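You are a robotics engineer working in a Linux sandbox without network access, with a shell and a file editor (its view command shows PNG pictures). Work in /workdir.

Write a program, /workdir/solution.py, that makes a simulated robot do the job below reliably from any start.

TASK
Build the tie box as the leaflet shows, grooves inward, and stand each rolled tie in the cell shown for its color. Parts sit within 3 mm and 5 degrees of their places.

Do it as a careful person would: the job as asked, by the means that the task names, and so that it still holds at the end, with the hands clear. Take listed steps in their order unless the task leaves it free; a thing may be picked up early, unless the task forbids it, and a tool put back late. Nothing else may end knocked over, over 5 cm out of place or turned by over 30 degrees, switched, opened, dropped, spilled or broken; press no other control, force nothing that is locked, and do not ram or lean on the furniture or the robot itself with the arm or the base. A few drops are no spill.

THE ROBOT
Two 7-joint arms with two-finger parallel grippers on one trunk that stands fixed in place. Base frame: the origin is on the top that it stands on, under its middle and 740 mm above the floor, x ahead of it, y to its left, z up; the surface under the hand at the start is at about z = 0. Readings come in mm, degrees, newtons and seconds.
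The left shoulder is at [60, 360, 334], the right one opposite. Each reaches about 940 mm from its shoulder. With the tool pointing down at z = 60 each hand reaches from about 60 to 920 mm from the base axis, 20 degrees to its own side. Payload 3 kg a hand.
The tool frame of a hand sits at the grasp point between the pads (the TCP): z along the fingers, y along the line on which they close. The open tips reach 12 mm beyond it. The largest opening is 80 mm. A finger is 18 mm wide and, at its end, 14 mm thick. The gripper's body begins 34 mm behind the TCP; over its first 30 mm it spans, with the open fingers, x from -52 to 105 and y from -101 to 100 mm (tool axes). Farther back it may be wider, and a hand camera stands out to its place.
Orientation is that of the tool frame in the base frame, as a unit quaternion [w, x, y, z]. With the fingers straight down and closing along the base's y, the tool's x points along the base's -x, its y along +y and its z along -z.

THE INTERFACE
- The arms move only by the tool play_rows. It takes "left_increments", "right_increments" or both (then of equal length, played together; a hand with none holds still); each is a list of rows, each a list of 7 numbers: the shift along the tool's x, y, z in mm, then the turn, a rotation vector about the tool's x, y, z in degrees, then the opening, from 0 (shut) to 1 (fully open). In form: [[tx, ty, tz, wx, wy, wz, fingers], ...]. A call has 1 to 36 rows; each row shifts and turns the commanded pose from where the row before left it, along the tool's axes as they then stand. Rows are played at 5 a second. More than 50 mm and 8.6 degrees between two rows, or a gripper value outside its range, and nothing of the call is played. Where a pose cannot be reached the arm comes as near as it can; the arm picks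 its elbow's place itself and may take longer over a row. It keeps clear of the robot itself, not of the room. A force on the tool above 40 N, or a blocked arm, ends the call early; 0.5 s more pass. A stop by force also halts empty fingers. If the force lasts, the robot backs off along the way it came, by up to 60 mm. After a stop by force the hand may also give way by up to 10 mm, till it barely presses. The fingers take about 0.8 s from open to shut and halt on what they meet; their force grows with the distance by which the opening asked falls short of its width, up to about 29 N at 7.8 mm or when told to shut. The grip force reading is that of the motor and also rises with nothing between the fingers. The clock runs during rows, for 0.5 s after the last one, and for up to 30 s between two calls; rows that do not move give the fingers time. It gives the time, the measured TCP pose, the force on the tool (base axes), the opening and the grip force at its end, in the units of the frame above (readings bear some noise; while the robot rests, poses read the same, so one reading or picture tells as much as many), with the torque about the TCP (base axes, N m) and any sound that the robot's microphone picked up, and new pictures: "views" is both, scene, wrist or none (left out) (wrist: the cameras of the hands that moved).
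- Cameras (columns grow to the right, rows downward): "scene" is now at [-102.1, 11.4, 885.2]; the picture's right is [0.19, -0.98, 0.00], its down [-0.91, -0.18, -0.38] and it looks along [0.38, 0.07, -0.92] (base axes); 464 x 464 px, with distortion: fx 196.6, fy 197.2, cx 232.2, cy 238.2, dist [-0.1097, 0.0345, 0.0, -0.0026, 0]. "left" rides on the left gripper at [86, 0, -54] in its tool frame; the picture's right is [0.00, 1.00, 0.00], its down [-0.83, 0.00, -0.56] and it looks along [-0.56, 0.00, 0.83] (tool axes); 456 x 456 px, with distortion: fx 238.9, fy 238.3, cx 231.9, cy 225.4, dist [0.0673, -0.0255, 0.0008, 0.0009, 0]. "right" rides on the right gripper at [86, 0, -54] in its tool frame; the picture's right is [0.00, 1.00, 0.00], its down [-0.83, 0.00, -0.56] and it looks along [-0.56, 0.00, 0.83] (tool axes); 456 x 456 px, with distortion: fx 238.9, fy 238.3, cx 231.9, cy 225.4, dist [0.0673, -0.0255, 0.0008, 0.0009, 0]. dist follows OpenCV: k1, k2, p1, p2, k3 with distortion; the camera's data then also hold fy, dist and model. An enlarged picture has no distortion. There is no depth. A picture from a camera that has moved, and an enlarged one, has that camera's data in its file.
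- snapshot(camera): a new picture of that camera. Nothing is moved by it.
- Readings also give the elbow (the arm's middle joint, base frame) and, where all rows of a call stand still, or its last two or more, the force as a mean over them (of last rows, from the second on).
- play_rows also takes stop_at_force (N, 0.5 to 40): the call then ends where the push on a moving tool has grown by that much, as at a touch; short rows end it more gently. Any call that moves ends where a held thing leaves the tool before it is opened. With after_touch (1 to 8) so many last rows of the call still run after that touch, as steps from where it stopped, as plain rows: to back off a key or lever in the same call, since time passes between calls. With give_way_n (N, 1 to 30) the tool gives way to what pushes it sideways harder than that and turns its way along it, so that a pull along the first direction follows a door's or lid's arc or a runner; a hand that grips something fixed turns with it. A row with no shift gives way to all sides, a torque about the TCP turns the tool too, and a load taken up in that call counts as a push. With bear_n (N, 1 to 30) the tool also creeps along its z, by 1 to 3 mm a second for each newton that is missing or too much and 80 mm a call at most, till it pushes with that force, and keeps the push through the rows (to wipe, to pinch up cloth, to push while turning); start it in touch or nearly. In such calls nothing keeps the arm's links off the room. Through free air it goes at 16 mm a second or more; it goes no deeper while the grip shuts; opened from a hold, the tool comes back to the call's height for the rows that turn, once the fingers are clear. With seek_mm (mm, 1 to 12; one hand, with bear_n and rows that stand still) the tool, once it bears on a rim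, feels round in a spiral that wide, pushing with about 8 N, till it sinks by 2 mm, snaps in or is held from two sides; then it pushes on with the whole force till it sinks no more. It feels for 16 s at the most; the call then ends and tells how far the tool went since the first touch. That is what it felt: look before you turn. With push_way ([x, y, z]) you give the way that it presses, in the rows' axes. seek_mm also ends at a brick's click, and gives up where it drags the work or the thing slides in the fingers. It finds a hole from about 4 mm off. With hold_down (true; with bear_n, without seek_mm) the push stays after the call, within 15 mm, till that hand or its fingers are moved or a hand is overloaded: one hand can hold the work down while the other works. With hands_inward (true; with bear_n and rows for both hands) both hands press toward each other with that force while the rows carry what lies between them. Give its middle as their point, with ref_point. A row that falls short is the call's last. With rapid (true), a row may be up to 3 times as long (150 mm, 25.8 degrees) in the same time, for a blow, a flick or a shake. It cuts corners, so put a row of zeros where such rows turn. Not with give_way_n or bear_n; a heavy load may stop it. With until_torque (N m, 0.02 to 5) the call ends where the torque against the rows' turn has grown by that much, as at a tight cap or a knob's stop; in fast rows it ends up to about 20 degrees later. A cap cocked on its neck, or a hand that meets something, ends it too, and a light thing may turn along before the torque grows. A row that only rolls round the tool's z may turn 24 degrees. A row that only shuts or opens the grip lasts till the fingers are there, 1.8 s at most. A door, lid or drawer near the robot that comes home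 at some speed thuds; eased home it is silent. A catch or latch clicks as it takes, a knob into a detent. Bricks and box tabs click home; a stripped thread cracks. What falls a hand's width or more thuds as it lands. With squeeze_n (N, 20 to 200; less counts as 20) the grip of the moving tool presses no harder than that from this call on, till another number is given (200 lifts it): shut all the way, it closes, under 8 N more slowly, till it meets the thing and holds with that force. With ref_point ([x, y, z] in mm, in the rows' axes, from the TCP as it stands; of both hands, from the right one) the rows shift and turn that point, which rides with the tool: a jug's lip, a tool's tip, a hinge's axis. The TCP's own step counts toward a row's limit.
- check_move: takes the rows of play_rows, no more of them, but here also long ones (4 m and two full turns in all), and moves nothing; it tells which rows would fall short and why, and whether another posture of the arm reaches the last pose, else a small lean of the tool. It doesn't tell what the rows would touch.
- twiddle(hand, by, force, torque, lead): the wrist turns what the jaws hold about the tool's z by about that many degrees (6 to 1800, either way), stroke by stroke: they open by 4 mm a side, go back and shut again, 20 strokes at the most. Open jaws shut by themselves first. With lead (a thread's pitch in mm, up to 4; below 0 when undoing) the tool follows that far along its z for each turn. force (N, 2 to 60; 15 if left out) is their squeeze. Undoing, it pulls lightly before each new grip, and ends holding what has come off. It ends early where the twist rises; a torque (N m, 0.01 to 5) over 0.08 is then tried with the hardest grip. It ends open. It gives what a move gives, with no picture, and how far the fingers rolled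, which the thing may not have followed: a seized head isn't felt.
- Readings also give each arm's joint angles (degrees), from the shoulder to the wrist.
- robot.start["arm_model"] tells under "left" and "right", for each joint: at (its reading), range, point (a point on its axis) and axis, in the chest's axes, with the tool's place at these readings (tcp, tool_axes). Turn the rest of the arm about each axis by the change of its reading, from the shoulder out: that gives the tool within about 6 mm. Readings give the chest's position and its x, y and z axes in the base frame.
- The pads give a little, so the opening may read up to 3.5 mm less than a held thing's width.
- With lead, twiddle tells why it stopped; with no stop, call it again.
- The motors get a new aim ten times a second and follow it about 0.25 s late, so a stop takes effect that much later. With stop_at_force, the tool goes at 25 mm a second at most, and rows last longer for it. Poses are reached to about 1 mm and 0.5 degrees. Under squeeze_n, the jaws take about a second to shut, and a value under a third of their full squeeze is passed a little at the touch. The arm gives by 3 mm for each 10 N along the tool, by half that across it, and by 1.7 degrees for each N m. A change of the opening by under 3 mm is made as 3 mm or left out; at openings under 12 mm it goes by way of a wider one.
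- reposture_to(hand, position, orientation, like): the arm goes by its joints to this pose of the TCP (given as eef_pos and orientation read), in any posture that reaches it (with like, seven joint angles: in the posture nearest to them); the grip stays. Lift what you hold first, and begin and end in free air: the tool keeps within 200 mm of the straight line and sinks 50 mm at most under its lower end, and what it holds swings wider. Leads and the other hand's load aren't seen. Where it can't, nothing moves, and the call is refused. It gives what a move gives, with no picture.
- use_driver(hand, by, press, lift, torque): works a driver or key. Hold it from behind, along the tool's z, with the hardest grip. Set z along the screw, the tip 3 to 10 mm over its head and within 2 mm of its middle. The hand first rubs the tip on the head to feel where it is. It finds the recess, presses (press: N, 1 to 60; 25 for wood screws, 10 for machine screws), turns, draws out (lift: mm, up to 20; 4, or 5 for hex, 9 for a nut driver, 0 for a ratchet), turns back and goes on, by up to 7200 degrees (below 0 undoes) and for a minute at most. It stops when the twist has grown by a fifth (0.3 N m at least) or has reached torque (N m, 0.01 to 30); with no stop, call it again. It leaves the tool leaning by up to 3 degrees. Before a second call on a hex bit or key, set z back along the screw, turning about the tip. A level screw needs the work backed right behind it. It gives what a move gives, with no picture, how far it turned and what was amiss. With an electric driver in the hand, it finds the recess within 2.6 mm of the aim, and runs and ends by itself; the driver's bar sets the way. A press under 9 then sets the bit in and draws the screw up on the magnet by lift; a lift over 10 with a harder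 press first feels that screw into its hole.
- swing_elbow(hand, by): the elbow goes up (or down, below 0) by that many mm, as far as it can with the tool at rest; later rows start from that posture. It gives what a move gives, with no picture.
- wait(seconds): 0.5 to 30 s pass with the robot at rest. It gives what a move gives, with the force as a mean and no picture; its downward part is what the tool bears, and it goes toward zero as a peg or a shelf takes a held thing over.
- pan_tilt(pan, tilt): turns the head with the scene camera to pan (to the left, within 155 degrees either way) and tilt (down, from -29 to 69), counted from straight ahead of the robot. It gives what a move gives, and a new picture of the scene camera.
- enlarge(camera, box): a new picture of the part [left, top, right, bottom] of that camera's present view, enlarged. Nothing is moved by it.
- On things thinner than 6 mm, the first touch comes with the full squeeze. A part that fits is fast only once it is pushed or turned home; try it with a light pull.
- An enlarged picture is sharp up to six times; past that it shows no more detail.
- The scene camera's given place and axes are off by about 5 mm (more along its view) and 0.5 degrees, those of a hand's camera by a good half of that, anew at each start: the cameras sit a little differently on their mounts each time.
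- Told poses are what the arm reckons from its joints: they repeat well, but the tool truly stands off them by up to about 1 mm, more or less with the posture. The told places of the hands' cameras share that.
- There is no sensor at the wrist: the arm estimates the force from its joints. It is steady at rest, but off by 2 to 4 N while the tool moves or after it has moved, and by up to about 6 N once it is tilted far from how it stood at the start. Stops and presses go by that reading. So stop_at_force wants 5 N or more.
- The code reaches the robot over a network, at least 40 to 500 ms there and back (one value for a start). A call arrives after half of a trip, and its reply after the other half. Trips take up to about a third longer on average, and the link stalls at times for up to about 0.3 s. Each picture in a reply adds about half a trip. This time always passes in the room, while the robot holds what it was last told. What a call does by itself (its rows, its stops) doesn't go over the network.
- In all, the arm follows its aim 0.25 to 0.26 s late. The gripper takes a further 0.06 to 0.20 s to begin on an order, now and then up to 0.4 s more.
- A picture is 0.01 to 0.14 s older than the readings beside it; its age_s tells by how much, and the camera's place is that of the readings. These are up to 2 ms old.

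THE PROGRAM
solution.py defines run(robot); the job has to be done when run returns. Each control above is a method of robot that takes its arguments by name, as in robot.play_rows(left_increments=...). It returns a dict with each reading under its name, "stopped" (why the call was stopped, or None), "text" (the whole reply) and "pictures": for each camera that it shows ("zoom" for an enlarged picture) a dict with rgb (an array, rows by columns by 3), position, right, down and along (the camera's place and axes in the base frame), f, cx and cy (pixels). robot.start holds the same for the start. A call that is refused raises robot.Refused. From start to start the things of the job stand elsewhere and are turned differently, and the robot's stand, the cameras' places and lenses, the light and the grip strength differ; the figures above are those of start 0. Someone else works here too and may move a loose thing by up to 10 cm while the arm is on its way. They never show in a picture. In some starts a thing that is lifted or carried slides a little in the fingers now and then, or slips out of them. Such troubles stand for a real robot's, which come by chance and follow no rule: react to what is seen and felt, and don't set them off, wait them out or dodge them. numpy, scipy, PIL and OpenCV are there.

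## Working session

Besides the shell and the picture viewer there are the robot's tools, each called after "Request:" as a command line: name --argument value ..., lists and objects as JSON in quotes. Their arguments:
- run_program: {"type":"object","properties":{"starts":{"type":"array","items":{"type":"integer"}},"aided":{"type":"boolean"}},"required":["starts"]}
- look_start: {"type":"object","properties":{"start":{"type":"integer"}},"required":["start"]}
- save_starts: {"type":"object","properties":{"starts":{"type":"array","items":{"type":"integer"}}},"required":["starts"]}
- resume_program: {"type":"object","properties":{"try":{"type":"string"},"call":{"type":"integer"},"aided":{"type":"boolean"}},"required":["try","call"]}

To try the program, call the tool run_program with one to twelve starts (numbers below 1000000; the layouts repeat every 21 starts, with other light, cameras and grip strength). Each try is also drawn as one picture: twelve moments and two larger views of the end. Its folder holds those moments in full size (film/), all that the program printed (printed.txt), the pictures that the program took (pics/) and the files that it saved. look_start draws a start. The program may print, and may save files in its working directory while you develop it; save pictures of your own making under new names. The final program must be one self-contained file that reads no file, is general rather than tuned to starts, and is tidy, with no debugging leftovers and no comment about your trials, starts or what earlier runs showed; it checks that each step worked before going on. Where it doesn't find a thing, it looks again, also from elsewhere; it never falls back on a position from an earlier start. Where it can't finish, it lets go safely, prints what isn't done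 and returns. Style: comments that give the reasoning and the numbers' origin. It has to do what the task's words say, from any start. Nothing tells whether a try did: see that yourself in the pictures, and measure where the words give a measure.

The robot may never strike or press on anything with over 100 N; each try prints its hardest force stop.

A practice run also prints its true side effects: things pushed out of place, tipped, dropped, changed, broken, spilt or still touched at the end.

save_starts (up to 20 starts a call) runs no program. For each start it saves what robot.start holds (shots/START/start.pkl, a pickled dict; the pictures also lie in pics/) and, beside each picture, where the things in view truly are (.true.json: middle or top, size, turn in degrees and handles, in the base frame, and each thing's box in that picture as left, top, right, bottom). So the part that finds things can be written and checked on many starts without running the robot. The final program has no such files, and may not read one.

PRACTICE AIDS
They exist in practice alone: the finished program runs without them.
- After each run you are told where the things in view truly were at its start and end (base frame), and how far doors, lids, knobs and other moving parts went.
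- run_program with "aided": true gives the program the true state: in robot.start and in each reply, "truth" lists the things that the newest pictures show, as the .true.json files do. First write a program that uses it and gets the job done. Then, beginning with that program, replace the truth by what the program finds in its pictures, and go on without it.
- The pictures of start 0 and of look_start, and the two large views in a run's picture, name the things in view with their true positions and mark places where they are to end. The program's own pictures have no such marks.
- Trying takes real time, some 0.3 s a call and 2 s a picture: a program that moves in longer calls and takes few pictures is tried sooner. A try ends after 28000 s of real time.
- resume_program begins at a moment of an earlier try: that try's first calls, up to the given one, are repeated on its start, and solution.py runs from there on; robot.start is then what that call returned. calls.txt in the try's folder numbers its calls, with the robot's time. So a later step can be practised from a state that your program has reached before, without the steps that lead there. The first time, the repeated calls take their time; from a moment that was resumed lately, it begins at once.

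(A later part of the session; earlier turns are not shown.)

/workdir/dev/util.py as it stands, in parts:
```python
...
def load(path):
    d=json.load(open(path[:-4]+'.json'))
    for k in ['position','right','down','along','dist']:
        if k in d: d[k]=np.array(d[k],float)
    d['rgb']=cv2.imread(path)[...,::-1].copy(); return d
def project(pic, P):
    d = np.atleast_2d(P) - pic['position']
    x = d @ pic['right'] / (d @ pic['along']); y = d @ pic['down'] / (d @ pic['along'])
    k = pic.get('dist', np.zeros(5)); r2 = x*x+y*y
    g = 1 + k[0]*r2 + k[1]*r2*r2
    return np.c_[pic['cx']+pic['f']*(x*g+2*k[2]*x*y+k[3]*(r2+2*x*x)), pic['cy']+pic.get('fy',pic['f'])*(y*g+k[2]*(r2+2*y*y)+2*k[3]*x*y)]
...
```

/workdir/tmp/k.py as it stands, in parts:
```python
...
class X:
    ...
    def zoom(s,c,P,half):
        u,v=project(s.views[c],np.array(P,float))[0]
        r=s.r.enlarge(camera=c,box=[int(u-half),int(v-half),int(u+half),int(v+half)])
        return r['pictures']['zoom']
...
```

View /workdir/tmp/m.png

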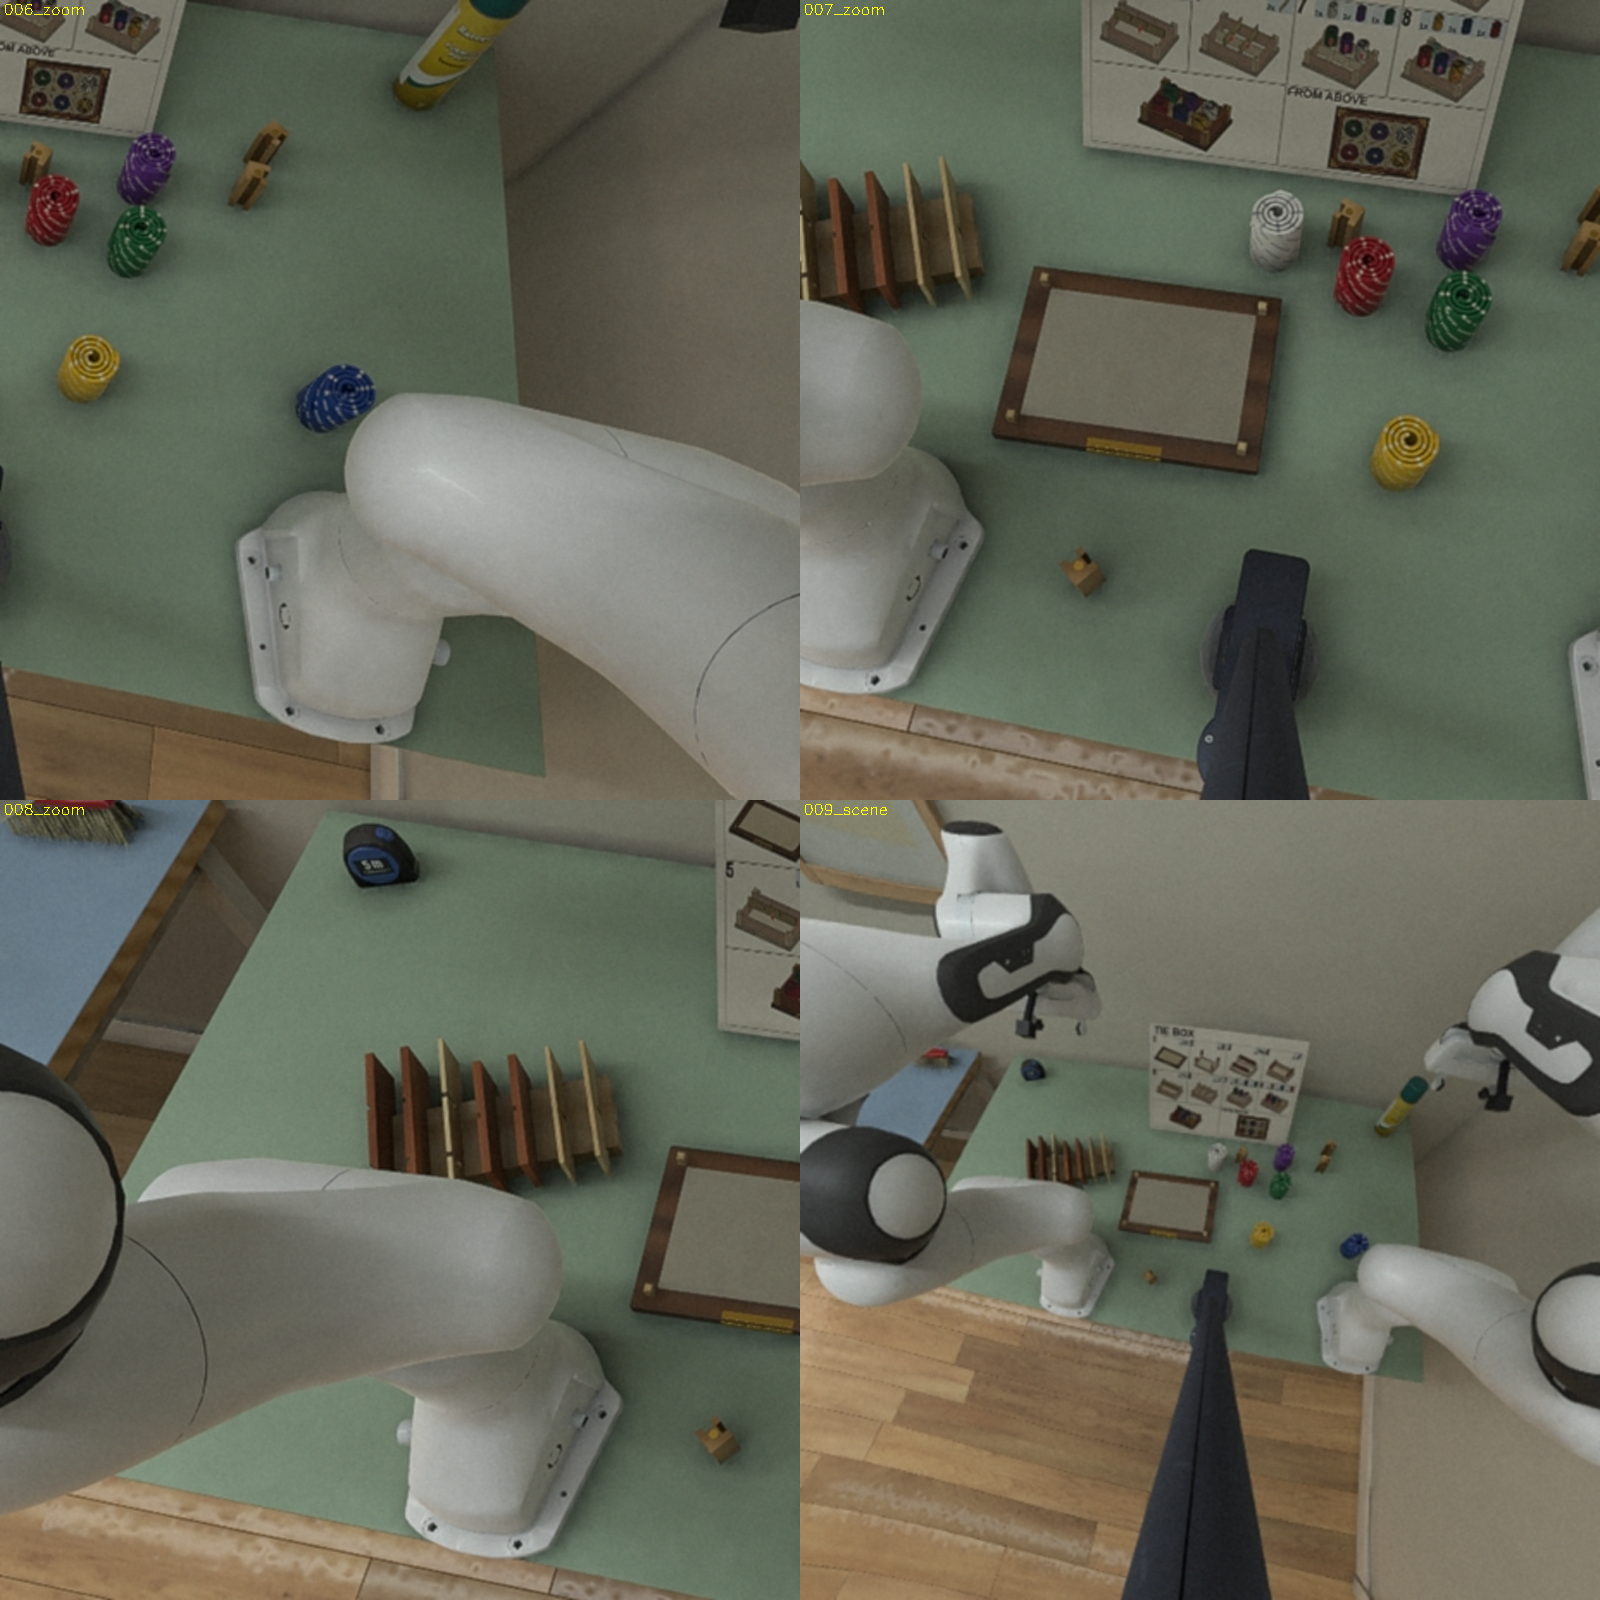

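Request:
run_program --starts '[10,11,12,13,14,15,16,17,18,19]'

```text
start 10: the program ran to its end; ended at 9 s after 8 calls; force stops 0; side effects: none; picture: runs/009_start10/film.png
truly, at the start (base frame, mm): tie box base middle [270.0, 206.0, 16.0], turned -97.0 degrees; corner post middle [256.0, -5.0, 30.0], turned 164.0 degrees; corner post middle [438.0, -53.0, 30.0], turned 95.0 degrees; corner post middle [86.0, 183.0, 30.0], turned -39.0 degrees; corner post middle [222.0, -165.0, 30.0], turned 162.0 degrees; long wall middle [419.0, 611.0, 33.0], turned -14.0 degrees; long wall middle [411.0, 576.0, 33.0], turned -14.0 degrees; long divider middle [402.0, 541.0, 31.0], turned -14.0 degrees; short wall middle [393.0, 506.0, 33.0], turned -14.0 degrees; short wall middle [384.0, 471.0, 33.0], turned -14.0 degrees; cross divider middle [375.0, 436.0, 31.0], turned -14.0 degrees; cross divider middle [366.0, 401.0, 31.0], turned -14.0 degrees; red silk tie middle [212.0, -276.0, 38.0], turned -179.0 degrees; blue silk tie middle [144.0, 1.0, 38.0], turned 104.0 degrees; yellow silk tie middle [349.0, -314.0, 38.0], turned 135.0 degrees; green silk tie middle [300.0, -211.0, 38.0], turned 54.0 degrees
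truly, at the end (base frame, mm): tie box base middle [270.0, 206.0, 16.0], turned -97.0 degrees; corner post middle [256.0, -5.0, 30.0], turned 164.0 degrees; corner post middle [438.0, -53.0, 30.0], turned 95.0 degrees; corner post middle [86.0, 183.0, 30.0], turned -39.0 degrees; corner post middle [222.0, -165.0, 30.0], turned 162.0 degrees; long wall middle [419.0, 611.0, 33.0], turned -14.0 degrees; long wall middle [411.0, 576.0, 33.0], turned -14.0 degrees; long divider middle [402.0, 541.0, 31.0], turned -14.0 degrees; short wall middle [393.0, 506.0, 33.0], turned -14.0 degrees; short wall middle [384.0, 471.0, 33.0], turned -14.0 degrees; cross divider middle [375.0, 436.0, 31.0], turned -14.0 degrees; cross divider middle [366.0, 401.0, 31.0], turned -14.0 degrees; red silk tie middle [212.0, -276.0, 38.0], turned -179.0 degrees; blue silk tie middle [144.0, 1.0, 38.0], turned 104.0 degrees; yellow silk tie middle [349.0, -314.0, 38.0], turned 135.0 degrees; green silk tie middle [300.0, -211.0, 38.0], turned 54.0 degrees
left [ -4.2 -33.8  -1.6 139.7  -0.9  74.1  -5.3]
right [ -3.3 -33.9  -2.3 139.7  -1.4  74.2  -4.6]

start 11: the program ran to its end; ended at 9 s after 8 calls; force stops 0; side effects: none; picture: runs/009_start11/film.png
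truly, at the start (base frame, mm): tie box base middle [296.0, 228.0, 16.0], turned -7.0 degrees; corner post middle [443.0, 0.0, 30.0], turned 79.0 degrees; corner post middle [126.0, 102.0, 30.0], turned -77.0 degrees; corner post middle [188.0, 34.0, 30.0], turned -146.0 degrees; long wall middle [312.0, 594.0, 33.0], turned -2.0 degrees; long wall middle [311.0, 558.0, 33.0], turned -2.0 degrees; long divider middle [310.0, 522.0, 31.0], turned -2.0 degrees; short wall middle [309.0, 486.0, 33.0], turned -2.0 degrees; short wall middle [308.0, 450.0, 33.0], turned -2.0 degrees; cross divider middle [306.0, 414.0, 31.0], turned -2.0 degrees; cross divider middle [305.0, 378.0, 31.0], turned -2.0 degrees; red silk tie middle [348.0, 32.0, 38.0], turned 157.0 degrees; blue silk tie middle [101.0, -191.0, 38.0], turned -11.0 degrees; yellow silk tie middle [277.0, -178.0, 38.0], turned -12.0 degrees; green silk tie middle [232.0, -308.0, 38.0], turned -43.0 degrees; purple silk tie middle [212.0, -42.0, 38.0], turned 98.0 degrees
truly, at the end (base frame, mm): tie box base middle [296.0, 228.0, 16.0], turned -7.0 degrees; corner post middle [443.0, 0.0, 30.0], turned 79.0 degrees; corner post middle [126.0, 102.0, 30.0], turned -77.0 degrees; corner post middle [188.0, 34.0, 30.0], turned -146.0 degrees; long wall middle [312.0, 594.0, 33.0], turned -2.0 degrees; long wall middle [311.0, 558.0, 33.0], turned -2.0 degrees; long divider middle [310.0, 522.0, 31.0], turned -2.0 degrees; short wall middle [309.0, 486.0, 33.0], turned -2.0 degrees; short wall middle [308.0, 450.0, 33.0], turned -2.0 degrees; cross divider middle [306.0, 414.0, 31.0], turned -2.0 degrees; cross divider middle [305.0, 378.0, 31.0], turned -2.0 degrees; red silk tie middle [348.0, 32.0,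 38.0], turned 157.0 degrees; blue silk tie middle [101.0, -191.0, 38.0], turned -11.0 degrees; yellow silk tie middle [277.0, -178.0, 38.0], turned -12.0 degrees; green silk tie middle [232.0, -308.0, 38.0], turned -43.0 degrees; purple silk tie middle [212.0, -42.0, 38.0], turned 98.0 degrees
left [ -3.5 -33.8  -2.2 139.7  -1.4  74.2  -4.8]
right [ -3.3 -34.   -2.4 139.9  -1.5  73.9  -4.9]

start 12: the program ran to its end; ended at 7 s after 8 calls; force stops 0; side effects: none; picture: runs/009_start12/film.png
truly, at the start (base frame, mm): tie box base middle [234.0, 97.0, 16.0], turned -65.0 degrees; corner post middle [224.0, -184.0, 30.0], turned 23.0 degrees; corner post middle [430.0, -36.0, 30.0], turned 3.0 degrees; corner post middle [181.0, -120.0, 30.0], turned -56.0 degrees; corner post middle [78.0, -168.0, 30.0], turned 36.0 degrees; long wall middle [369.0, 515.0, 33.0], turned -30.0 degrees; long wall middle [351.0, 484.0, 33.0], turned -30.0 degrees; long divider middle [334.0, 453.0, 31.0], turned -30.0 degrees; short wall middle [316.0, 421.0, 33.0], turned -30.0 degrees; short wall middle [298.0, 390.0, 33.0], turned -30.0 degrees; cross divider middle [280.0, 359.0, 31.0], turned -30.0 degrees; cross divider middle [262.0, 328.0, 31.0], turned -30.0 degrees; red silk tie middle [373.0, -199.0, 38.0], turned 81.0 degrees; blue silk tie middle [247.0, -109.0, 38.0], turned 165.0 degrees; yellow silk tie middle [416.0, -319.0, 38.0], turned -160.0 degrees; green silk tie middle [119.0, -232.0, 38.0], turned -2.0 degrees
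truly, at the end (base frame, mm): tie box base middle [234.0, 97.0, 16.0], turned -65.0 degrees; corner post middle [224.0, -184.0, 30.0], turned 23.0 degrees; corner post middle [430.0, -36.0, 30.0], turned 3.0 degrees; corner post middle [181.0, -120.0, 30.0], turned -56.0 degrees; corner post middle [78.0, -168.0, 30.0], turned 36.0 degrees; long wall middle [369.0, 515.0, 33.0], turned -30.0 degrees; long wall middle [351.0, 484.0, 33.0], turned -30.0 degrees; long divider middle [334.0, 453.0, 31.0], turned -30.0 degrees; short wall middle [316.0, 421.0, 33.0], turned -30.0 degrees; short wall middle [298.0, 390.0, 33.0], turned -30.0 degrees; cross divider middle [280.0, 359.0, 31.0], turned -30.0 degrees; cross divider middle [262.0, 328.0, 31.0], turned -30.0 degrees; red silk tie middle [373.0, -199.0, 38.0], turned 81.0 degrees; blue silk tie middle [247.0, -109.0, 38.0], turned 165.0 degrees; yellow silk tie middle [416.0, -319.0, 38.0], turned -160.0 degrees; green silk tie middle [119.0, -232.0, 38.0], turned -2.0 degrees
left [ -3.4 -33.9  -2.3 139.7  -1.3  74.3  -4.9]
right [ -3.4 -34.1  -2.3 139.9  -1.4  74.1  -4.9]

start 13: the program ran to its end; ended at 6 s after 8 calls; force stops 0; side effects: none; picture: runs/009_start13/film.png
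truly, at the start (base frame, mm): tie box base middle [274.0, 122.0, 16.0], turned -92.0 degrees; corner post middle [19.0, -138.0, 30.0], turned -123.0 degrees; corner post middle [375.0, -275.0, 30.0], turned -170.0 degrees; corner post middle [228.0, -284.0, 30.0], turned -48.0 degrees; corner post middle [369.0, -346.0, 30.0], turned -130.0 degrees; long wall middle [318.0, 503.0, 33.0], turned -23.0 degrees; long wall middle [305.0, 469.0, 33.0], turned -23.0 degrees; long divider middle [291.0, 436.0, 31.0], turned -23.0 degrees; short wall middle [277.0, 403.0, 33.0], turned -23.0 degrees; short wall middle [263.0, 370.0, 33.0], turned -23.0 degrees; cross divider middle [249.0, 337.0, 31.0], turned -23.0 degrees; cross divider middle [235.0, 303.0, 31.0], turned -23.0 degrees; red silk tie middle [491.0, -210.0, 38.0], turned -175.0 degrees; blue silk tie middle [299.0, -93.0, 38.0], turned 140.0 degrees; yellow silk tie middle [174.0, -152.0, 38.0], turned 73.0 degrees; green silk tie middle [45.0, 107.0, 38.0], turned 104.0 degrees
truly, at the end (base frame, mm): tie box base middle [274.0, 122.0, 16.0], turned -92.0 degrees; corner post middle [19.0, -138.0, 30.0], turned -123.0 degrees; corner post middle [375.0, -275.0, 30.0], turned -170.0 degrees; corner post middle [228.0, -284.0, 30.0], turned -48.0 degrees; corner post middle [369.0, -346.0, 30.0], turned -130.0 degrees; long wall middle [318.0, 503.0, 33.0], turned -23.0 degrees; long wall middle [305.0, 469.0, 33.0], turned -23.0 degrees; long divider middle [291.0, 436.0, 31.0], turned -23.0 degrees; short wall middle [277.0, 403.0, 33.0], turned -23.0 degrees; short wall middle [263.0, 370.0, 33.0], turned -23.0 degrees; cross divider middle [249.0, 337.0, 31.0], turned -23.0 degrees; cross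 divider middle [235.0, 303.0, 31.0], turned -23.0 degrees; red silk tie middle [491.0, -210.0, 38.0], turned -175.0 degrees; blue silk tie middle [299.0, -93.0, 38.0], turned 140.0 degrees; yellow silk tie middle [174.0, -152.0, 38.0], turned 73.0 degrees; green silk tie middle [45.0, 107.0, 38.0], turned 104.0 degrees
left [ -3.5 -34.1  -2.3 139.8  -1.2  74.1  -5. ]
right [ -3.4 -34.   -2.4 139.8  -1.3  74.1  -5. ]

start 14: the program ran to its end; ended at 8 s after 8 calls; force stops 0; side effects: none; picture: runs/009_start14/film.png
truly, at the start (base frame, mm): tie box base middle [287.0, 195.0, 16.0], turned -76.0 degrees; corner post middle [92.0, 26.0, 30.0], turned 114.0 degrees; corner post middle [393.0, -112.0, 30.0], turned 72.0 degrees; corner post middle [70.0, -205.0, 30.0], turned -127.0 degrees; corner post middle [337.0, -274.0, 30.0], turned -3.0 degrees; long wall middle [279.0, 626.0, 33.0], turned -3.0 degrees; long wall middle [277.0, 590.0, 33.0], turned -3.0 degrees; long divider middle [276.0, 554.0, 31.0], turned -3.0 degrees; short wall middle [274.0, 518.0, 33.0], turned -3.0 degrees; short wall middle [272.0, 482.0, 33.0], turned -3.0 degrees; cross divider middle [270.0, 446.0, 31.0], turned -3.0 degrees; cross divider middle [268.0, 410.0, 31.0], turned -3.0 degrees; red silk tie middle [60.0, 120.0, 38.0], turned 87.0 degrees; blue silk tie middle [-27.0, -113.0, 38.0], turned 131.0 degrees; yellow silk tie middle [243.0, -15.0, 38.0], turned 85.0 degrees; green silk tie middle [106.0, -107.0, 38.0], turned 78.0 degrees
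truly, at the end (base frame, mm): tie box base middle [287.0, 195.0, 16.0], turned -76.0 degrees; corner post middle [92.0, 26.0, 30.0], turned 114.0 degrees; corner post middle [393.0, -112.0, 30.0], turned 72.0 degrees; corner post middle [70.0, -205.0, 30.0], turned -127.0 degrees; corner post middle [337.0, -274.0, 30.0], turned -3.0 degrees; long wall middle [279.0, 626.0, 33.0], turned -3.0 degrees; long wall middle [277.0, 590.0, 33.0], turned -3.0 degrees; long divider middle [276.0, 554.0, 31.0], turned -3.0 degrees; short wall middle [274.0, 518.0, 33.0], turned -3.0 degrees; short wall middle [272.0, 482.0, 33.0], turned -3.0 degrees; cross divider middle [270.0, 446.0, 31.0], turned -3.0 degrees; cross divider middle [268.0, 410.0, 31.0], turned -3.0 degrees; red silk tie middle [60.0, 120.0, 38.0], turned 87.0 degrees; blue silk tie middle [-27.0, -113.0, 38.0], turned 131.0 degrees; yellow silk tie middle [243.0, -15.0, 38.0], turned 85.0 degrees; green silk tie middle [106.0, -107.0, 38.0], turned 78.0 degrees
left [ -3.5 -34.   -2.1 139.8  -1.3  74.1  -4.8]
right [ -3.3 -34.   -2.4 139.8  -1.4  74.2  -5. ]

start 15: the program ran to its end; ended at 9 s after 8 calls; force stops 0; side effects: none; picture: runs/009_start15/film.png
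truly, at the start (base frame, mm): tie box base middle [290.0, 200.0, 16.0], turned -90.0 degrees; corner post middle [421.0, 14.0, 30.0], turned 43.0 degrees; corner post middle [439.0, 178.0, 30.0], turned 24.0 degrees; corner post middle [124.0, -98.0, 30.0], turned 60.0 degrees; corner post middle [116.0, 73.0, 30.0], turned 114.0 degrees; long wall middle [302.0, 608.0, 33.0], turned -27.0 degrees; long wall middle [286.0, 575.0, 33.0], turned -27.0 degrees; long divider middle [270.0, 543.0, 31.0], turned -27.0 degrees; short wall middle [254.0, 511.0, 33.0], turned -27.0 degrees; short wall middle [238.0, 479.0, 33.0], turned -27.0 degrees; cross divider middle [222.0, 446.0, 31.0], turned -27.0 degrees; red silk tie middle [316.0, -3.0, 38.0], turned 44.0 degrees; blue silk tie middle [464.0, -198.0, 38.0], turned 4.0 degrees; yellow silk tie middle [209.0, -116.0, 38.0], turned 6.0 degrees; green silk tie middle [216.0, -2.0, 38.0], turned 17.0 degrees; purple silk tie middle [354.0, -102.0, 38.0], turned 76.0 degrees
truly, at the end (base frame, mm): tie box base middle [290.0, 200.0, 16.0], turned -90.0 degrees; corner post middle [421.0, 14.0, 30.0], turned 43.0 degrees; corner post middle [439.0, 178.0, 30.0], turned 24.0 degrees; corner post middle [124.0, -98.0, 30.0], turned 60.0 degrees; corner post middle [116.0, 73.0, 30.0], turned 114.0 degrees; long wall middle [302.0, 608.0, 33.0], turned -27.0 degrees; long wall middle [286.0, 575.0, 33.0], turned -27.0 degrees; long divider middle [270.0, 543.0, 31.0], turned -27.0 degrees; short wall middle [254.0, 511.0, 33.0], turned -27.0 degrees; short wall middle [238.0, 479.0, 33.0], turned -27.0 degrees; cross divider middle [222.0, 446.0, 31.0], turned -27.0 degrees; cross divider middle [206.0, 414.0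, 31.0], turned -27.0 degrees; red silk tie middle [316.0, -3.0, 38.0], turned 44.0 degrees; blue silk tie middle [464.0, -198.0, 38.0], turned 4.0 degrees; yellow silk tie middle [209.0, -116.0, 38.0], turned 6.0 degrees; green silk tie middle [216.0, -2.0, 38.0], turned 17.0 degrees
left [ -3.4 -33.9  -2.1 139.7  -1.4  74.2  -4.8]
right [ -3.3 -33.8  -2.1 139.5  -1.4  74.4  -4.8]

start 16: the program ran to its end; ended at 7 s after 8 calls; force stops 0; side effects: none; picture: runs/009_start16/film.png
truly, at the start (base frame, mm): tie box base middle [222.0, 293.0, 16.0], turned 89.0 degrees; corner post middle [189.0, 84.0, 30.0], turned -173.0 degrees; corner post middle [81.0, 184.0, 30.0], turned -16.0 degrees; corner post middle [349.0, -211.0, 30.0], turned 60.0 degrees; corner post middle [137.0, -161.0, 30.0], turned -132.0 degrees; long wall middle [262.0, 676.0, 33.0], turned 16.0 degrees; long wall middle [272.0, 641.0, 33.0], turned 16.0 degrees; long divider middle [282.0, 606.0, 31.0], turned 16.0 degrees; short wall middle [292.0, 572.0, 33.0], turned 16.0 degrees; short wall middle [302.0, 537.0, 33.0], turned 16.0 degrees; cross divider middle [311.0, 503.0, 31.0], turned 16.0 degrees; cross divider middle [321.0, 468.0, 31.0], turned 16.0 degrees; red silk tie middle [417.0, -91.0, 38.0], turned -95.0 degrees; blue silk tie middle [272.0, 85.0, 38.0], turned -52.0 degrees; yellow silk tie middle [227.0, -21.0, 38.0], turned -37.0 degrees; green silk tie middle [428.0, 11.0, 38.0], turned -107.0 degrees
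truly, at the end (base frame, mm): tie box base middle [222.0, 293.0, 16.0], turned 89.0 degrees; corner post middle [189.0, 84.0, 30.0], turned -173.0 degrees; corner post middle [81.0, 184.0, 30.0], turned -16.0 degrees; corner post middle [349.0, -211.0, 30.0], turned 60.0 degrees; corner post middle [137.0, -161.0, 30.0], turned -132.0 degrees; long wall middle [262.0, 676.0, 33.0], turned 16.0 degrees; long wall middle [272.0, 641.0, 33.0], turned 16.0 degrees; long divider middle [282.0, 606.0, 31.0], turned 16.0 degrees; short wall middle [292.0, 572.0, 33.0], turned 16.0 degrees; short wall middle [302.0, 537.0, 33.0], turned 16.0 degrees; cross divider middle [311.0, 503.0, 31.0], turned 16.0 degrees; cross divider middle [321.0, 468.0, 31.0], turned 16.0 degrees; red silk tie middle [417.0, -91.0, 38.0], turned -95.0 degrees; blue silk tie middle [272.0, 85.0, 38.0], turned -52.0 degrees; yellow silk tie middle [227.0, -21.0, 38.0], turned -37.0 degrees; green silk tie middle [428.0, 11.0, 38.0], turned -107.0 degrees
left [ -3.5 -34.1  -2.3 139.8  -1.3  74.3  -5. ]
right [ -2.2 -33.8  -3.1 139.6  -1.8  74.2  -4.3]

start 17: the program ran to its end; ended at 9 s after 8 calls; force stops 0; side effects: none; picture: runs/009_start17/film.png
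truly, at the start (base frame, mm): tie box base middle [319.0, 154.0, 16.0], turned -90.0 degrees; corner post middle [187.0, -70.0, 30.0], turned 50.0 degrees; corner post middle [143.0, 26.0, 30.0], turned -178.0 degrees; corner post middle [257.0, -163.0, 30.0], turned -168.0 degrees; corner post middle [549.0, -185.0, 30.0], turned 34.0 degrees; long wall middle [362.0, 542.0, 33.0], turned -21.0 degrees; long wall middle [349.0, 508.0, 33.0], turned -21.0 degrees; long divider middle [336.0, 475.0, 31.0], turned -21.0 degrees; short wall middle [324.0, 441.0, 33.0], turned -21.0 degrees; short wall middle [311.0, 408.0, 33.0], turned -21.0 degrees; cross divider middle [298.0, 374.0, 31.0], turned -21.0 degrees; cross divider middle [285.0, 340.0, 31.0], turned -21.0 degrees; red silk tie middle [161.0, -252.0, 38.0], turned 94.0 degrees; blue silk tie middle [164.0, 92.0, 38.0], turned 31.0 degrees; yellow silk tie middle [412.0, -399.0, 38.0], turned 114.0 degrees; green silk tie middle [187.0, -378.0, 38.0], turned -2.0 degrees
truly, at the end (base frame, mm): tie box base middle [319.0, 154.0, 16.0], turned -90.0 degrees; corner post middle [187.0, -70.0, 30.0], turned 50.0 degrees; corner post middle [143.0, 26.0, 30.0], turned -178.0 degrees; corner post middle [257.0, -163.0, 30.0], turned -168.0 degrees; corner post middle [549.0, -185.0, 30.0], turned 34.0 degrees; long wall middle [362.0, 542.0, 33.0], turned -21.0 degrees; long wall middle [349.0, 508.0, 33.0], turned -21.0 degrees; long divider middle [336.0, 475.0, 31.0], turned -21.0 degrees; short wall middle [324.0, 441.0, 33.0], turned -21.0 degrees; short wall middle [311.0, 408.0, 33.0], turned -21.0 degrees; cross divider middle [298.0, 374.0, 31.0], turned -21.0 degrees; cross divider middle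 [285.0, 340.0, 31.0], turned -21.0 degrees; red silk tie middle [161.0, -252.0, 38.0], turned 94.0 degrees; blue silk tie middle [164.0, 92.0, 38.0], turned 31.0 degrees; yellow silk tie middle [412.0, -399.0, 38.0], turned 114.0 degrees; green silk tie middle [187.0, -378.0, 38.0], turned -2.0 degrees
left [ -3.4 -33.9  -2.3 139.6  -1.3  74.3  -5. ]
right [ -3.4 -33.9  -2.2 139.7  -1.3  74.2  -4.9]

start 18: the program ran to its end; ended at 9 s after 8 calls; force stops 0; side effects: none; picture: runs/009_start18/film.png
truly, at the start (base frame, mm): tie box base middle [319.0, 204.0, 16.0], turned -99.0 degrees; corner post middle [315.0, -49.0, 30.0], turned 90.0 degrees; corner post middle [416.0, -280.0, 30.0], turned 66.0 degrees; corner post middle [173.0, 145.0, 30.0], turned -100.0 degrees; corner post middle [164.0, -240.0, 30.0], turned -146.0 degrees; long wall middle [317.0, 603.0, 33.0], turned -22.0 degrees; long wall middle [303.0, 570.0, 33.0], turned -22.0 degrees; long divider middle [290.0, 537.0, 31.0], turned -22.0 degrees; short wall middle [276.0, 503.0, 33.0], turned -22.0 degrees; short wall middle [262.0, 470.0, 33.0], turned -22.0 degrees; cross divider middle [249.0, 437.0, 31.0], turned -22.0 degrees; cross divider middle [235.0, 404.0, 31.0], turned -22.0 degrees; red silk tie middle [232.0, -33.0, 38.0], turned -37.0 degrees; blue silk tie middle [396.0, -24.0, 38.0], turned -131.0 degrees; yellow silk tie middle [498.0, -247.0, 38.0], turned -180.0 degrees; green silk tie middle [399.0, -195.0, 38.0], turned 161.0 degrees
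truly, at the end (base frame, mm): tie box base middle [319.0, 204.0, 16.0], turned -99.0 degrees; corner post middle [315.0, -49.0, 30.0], turned 90.0 degrees; corner post middle [416.0, -280.0, 30.0], turned 66.0 degrees; corner post middle [173.0, 145.0, 30.0], turned -100.0 degrees; corner post middle [164.0, -240.0, 30.0], turned -146.0 degrees; long wall middle [317.0, 603.0, 33.0], turned -22.0 degrees; long wall middle [303.0, 570.0, 33.0], turned -22.0 degrees; long divider middle [290.0, 537.0, 31.0], turned -22.0 degrees; short wall middle [276.0, 503.0, 33.0], turned -22.0 degrees; short wall middle [262.0, 470.0, 33.0], turned -22.0 degrees; cross divider middle [249.0, 437.0, 31.0], turned -22.0 degrees; cross divider middle [235.0, 404.0, 31.0], turned -22.0 degrees; red silk tie middle [232.0, -33.0, 38.0], turned -37.0 degrees; blue silk tie middle [396.0, -24.0, 38.0], turned -131.0 degrees; yellow silk tie middle [498.0, -247.0, 38.0], turned -180.0 degrees; green silk tie middle [399.0, -195.0, 38.0], turned 161.0 degrees
left [ -3.5 -33.8  -2.1 139.6  -1.4  74.3  -4.9]
right [ -3.7 -34.   -2.1 139.9  -1.   74.   -5.1]

start 19: the program ran to its end; ended at 6 s after 8 calls; force stops 0; side effects: none; picture: runs/009_start19/film.png
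truly, at the start (base frame, mm): tie box base middle [330.0, 212.0, 16.0], turned -91.0 degrees; corner post middle [59.0, -242.0, 30.0], turned 6.0 degrees; corner post middle [88.0, -40.0, 30.0], turned 161.0 degrees; corner post middle [335.0, -221.0, 30.0], turned -41.0 degrees; corner post middle [312.0, 26.0, 30.0], turned 139.0 degrees; long wall middle [286.0, 634.0, 33.0], turned 15.0 degrees; long wall middle [295.0, 599.0, 33.0], turned 15.0 degrees; long divider middle [304.0, 564.0, 31.0], turned 15.0 degrees; short wall middle [314.0, 530.0, 33.0], turned 15.0 degrees; short wall middle [323.0, 495.0, 33.0], turned 15.0 degrees; cross divider middle [333.0, 460.0, 31.0], turned 15.0 degrees; cross divider middle [342.0, 425.0, 31.0], turned 15.0 degrees; red silk tie middle [353.0, -97.0, 38.0], turned 73.0 degrees; blue silk tie middle [160.0, 277.0, 38.0], turned -111.0 degrees; yellow silk tie middle [571.0, -195.0, 38.0], turned -172.0 degrees; green silk tie middle [433.0, 26.0, 38.0], turned 19.0 degrees
truly, at the end (base frame, mm): tie box base middle [330.0, 212.0, 16.0], turned -91.0 degrees; corner post middle [59.0, -242.0, 30.0], turned 6.0 degrees; corner post middle [88.0, -40.0, 30.0], turned 161.0 degrees; corner post middle [335.0, -221.0, 30.0], turned -41.0 degrees; corner post middle [312.0, 26.0, 30.0], turned 139.0 degrees; long wall middle [286.0, 634.0, 33.0], turned 15.0 degrees; long wall middle [295.0, 599.0, 33.0], turned 15.0 degrees; long divider middle [304.0, 564.0, 31.0], turned 15.0 degrees; short wall middle [314.0, 530.0, 33.0], turned 15.0 degrees; short wall middle [323.0, 495.0, 33.0], turned 15.0 degrees; cross divider middle [333.0, 460.0, 31.0], turned 15.0 degrees; cross divider middle [342.0, 425.0, 31.0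], turned 15.0 degrees; red silk tie middle [353.0, -97.0, 38.0], turned 73.0 degrees; blue silk tie middle [160.0, 277.0, 38.0], turned -111.0 degrees; yellow silk tie middle [571.0, -195.0, 38.0], turned -172.0 degrees; green silk tie middle [433.0, 26.0, 38.0], turned 19.0 degrees
left [ -3.6 -33.8  -2.1 139.6  -1.3  74.3  -4.8]
right [ -3.4 -34.1  -2.3 139.8  -1.3  74.2  -5. ]
```

```bash
cd /workdir && cat > tmp/mos.py <<'E'
import sys,glob; sys.path.insert(0,'dev')
from util import *
def mosaic(s,z=40,res=2.):
    d=glob.glob(f'runs/00[89]_start{s}')[0]
    ps=[load(f) for f in sorted(glob.glob(d+'/pics/*zoom.png'))]
    X,Y=np.meshgrid(np.arange(720,-140,-res),np.arange(860,-800,-res),indexing='ij')
    P=np.stack([X,Y,0*X+z],-1); out=np.zeros(X.shape+(3,),np.uint8); best=np.zeros(X.shape)
    for p in ps:
        uv=project(p,P.reshape(-1,3)).reshape(*X.shape,2).astype(np.float32)
        m=np.minimum(uv,463-uv).min(-1); im=cv2.remap(p['rgb'],uv[...,0],uv[...,1],cv2.INTER_LINEAR)
        out[m>best]=im[m>best]; best=np.maximum(best,m)
    out=out[...,::-1].copy(); cv2.putText(out,str(s),(5,25),0,1,(0,255,255),2); return out
ims=[mosaic(int(s)) for s in sys.argv[1:]]
cv2.imwrite('tmp/m.png',np.vstack([np.hstack(ims[i:i+2]) for i in range(0,len(ims),2)]))
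E
python tmp/mos.py 1 3 4 5 6 7 8 9
```

```text
(no output)
```

View /workdir/tmp/m.png

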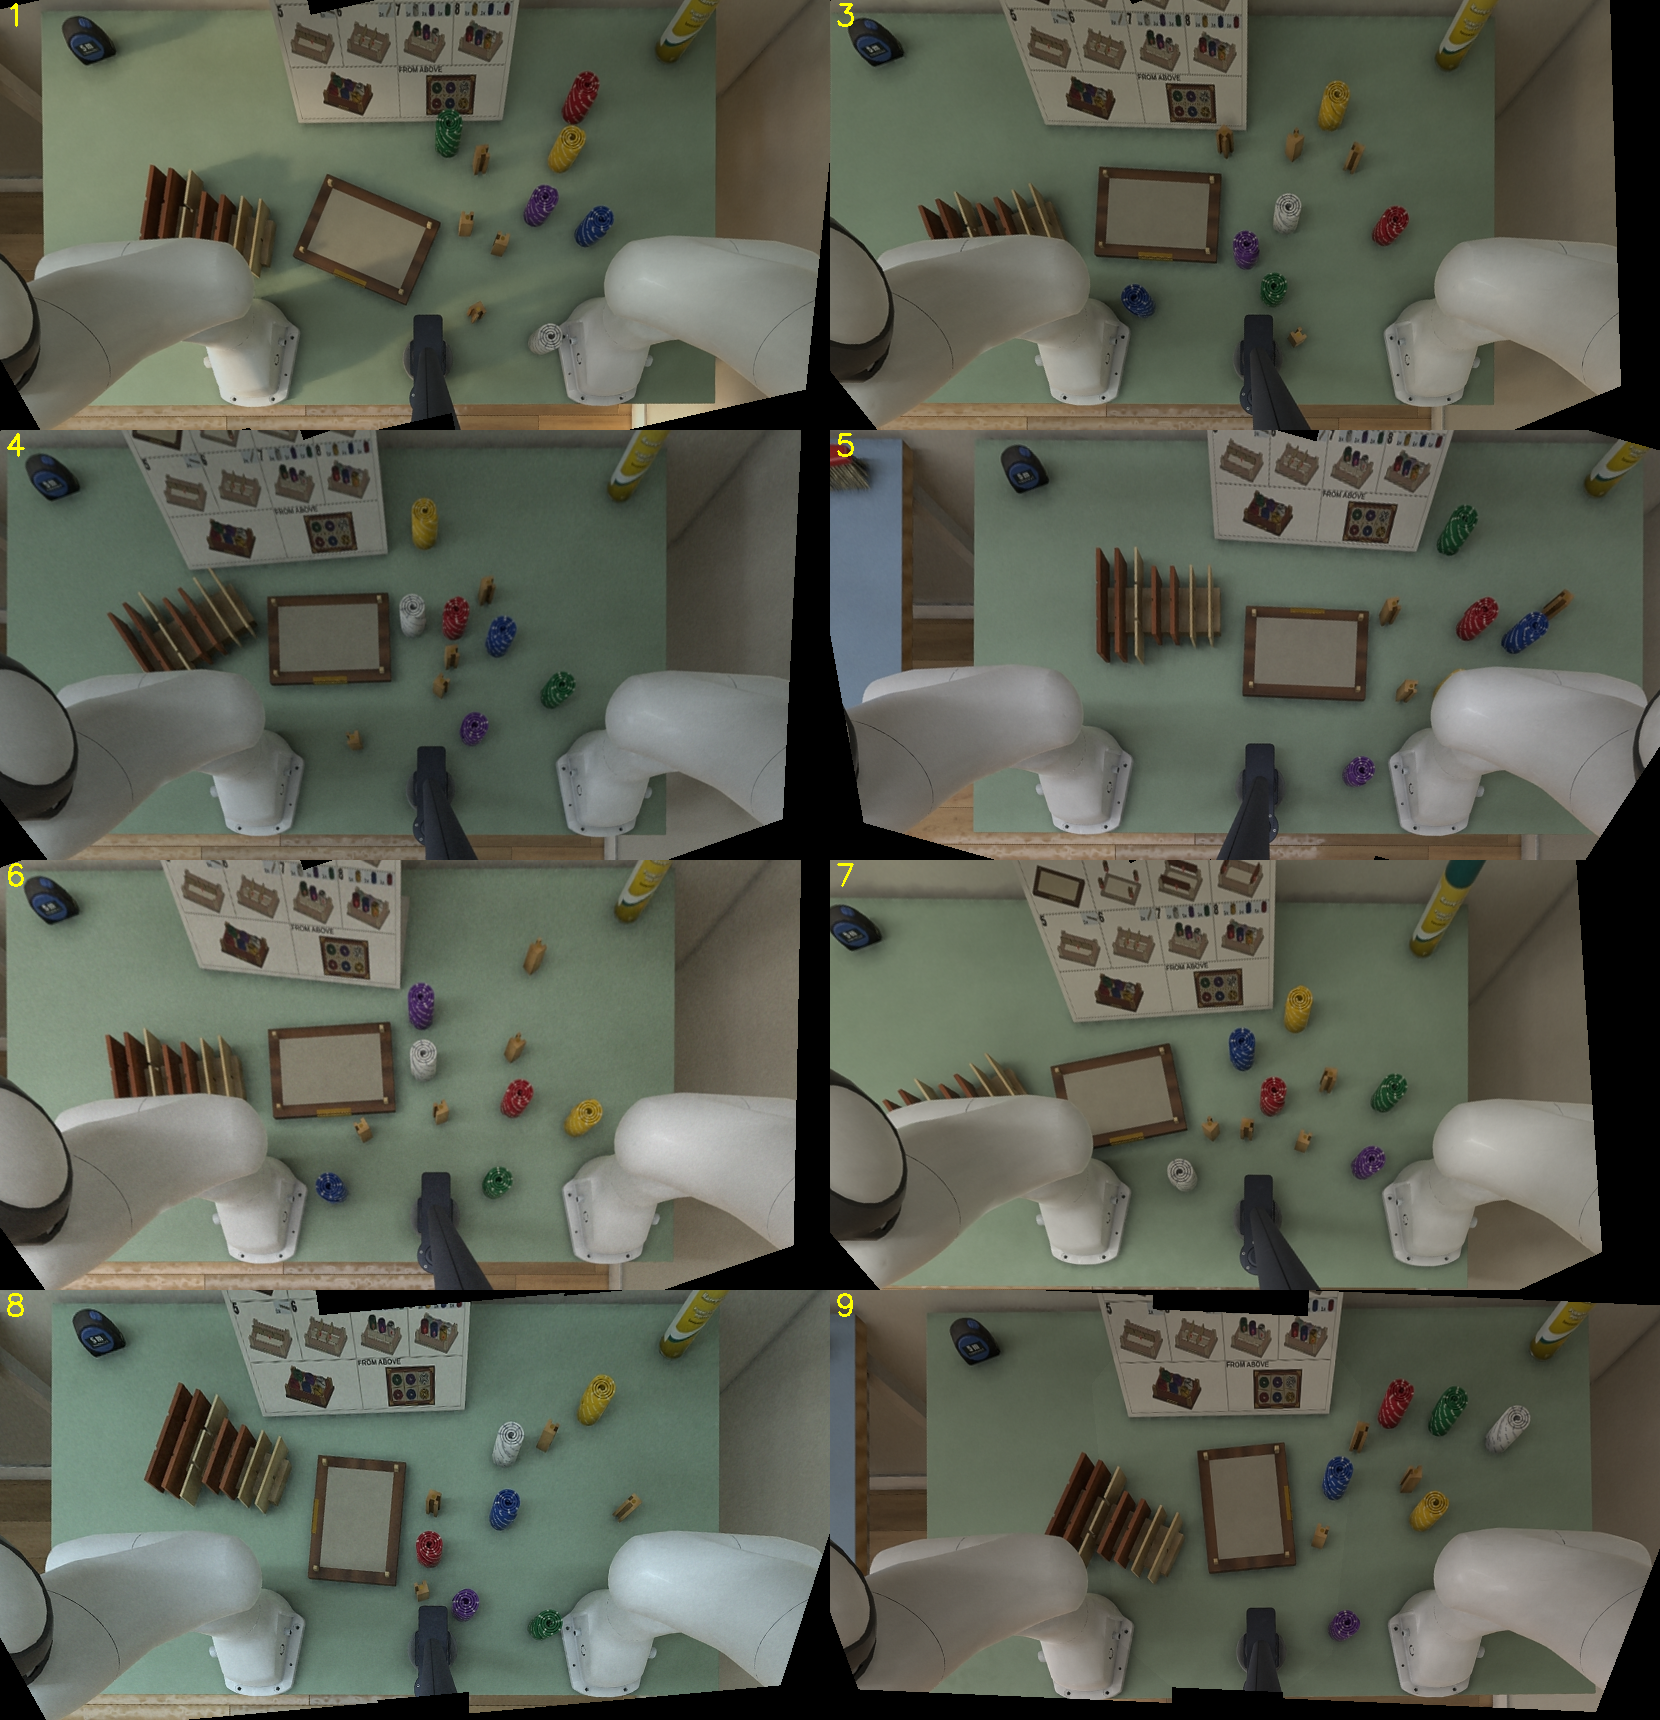

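```bash
cd /workdir && python tmp/mos.py 10 11 12 13 14 15 16 17 18 19
```

```text
(no output)
```

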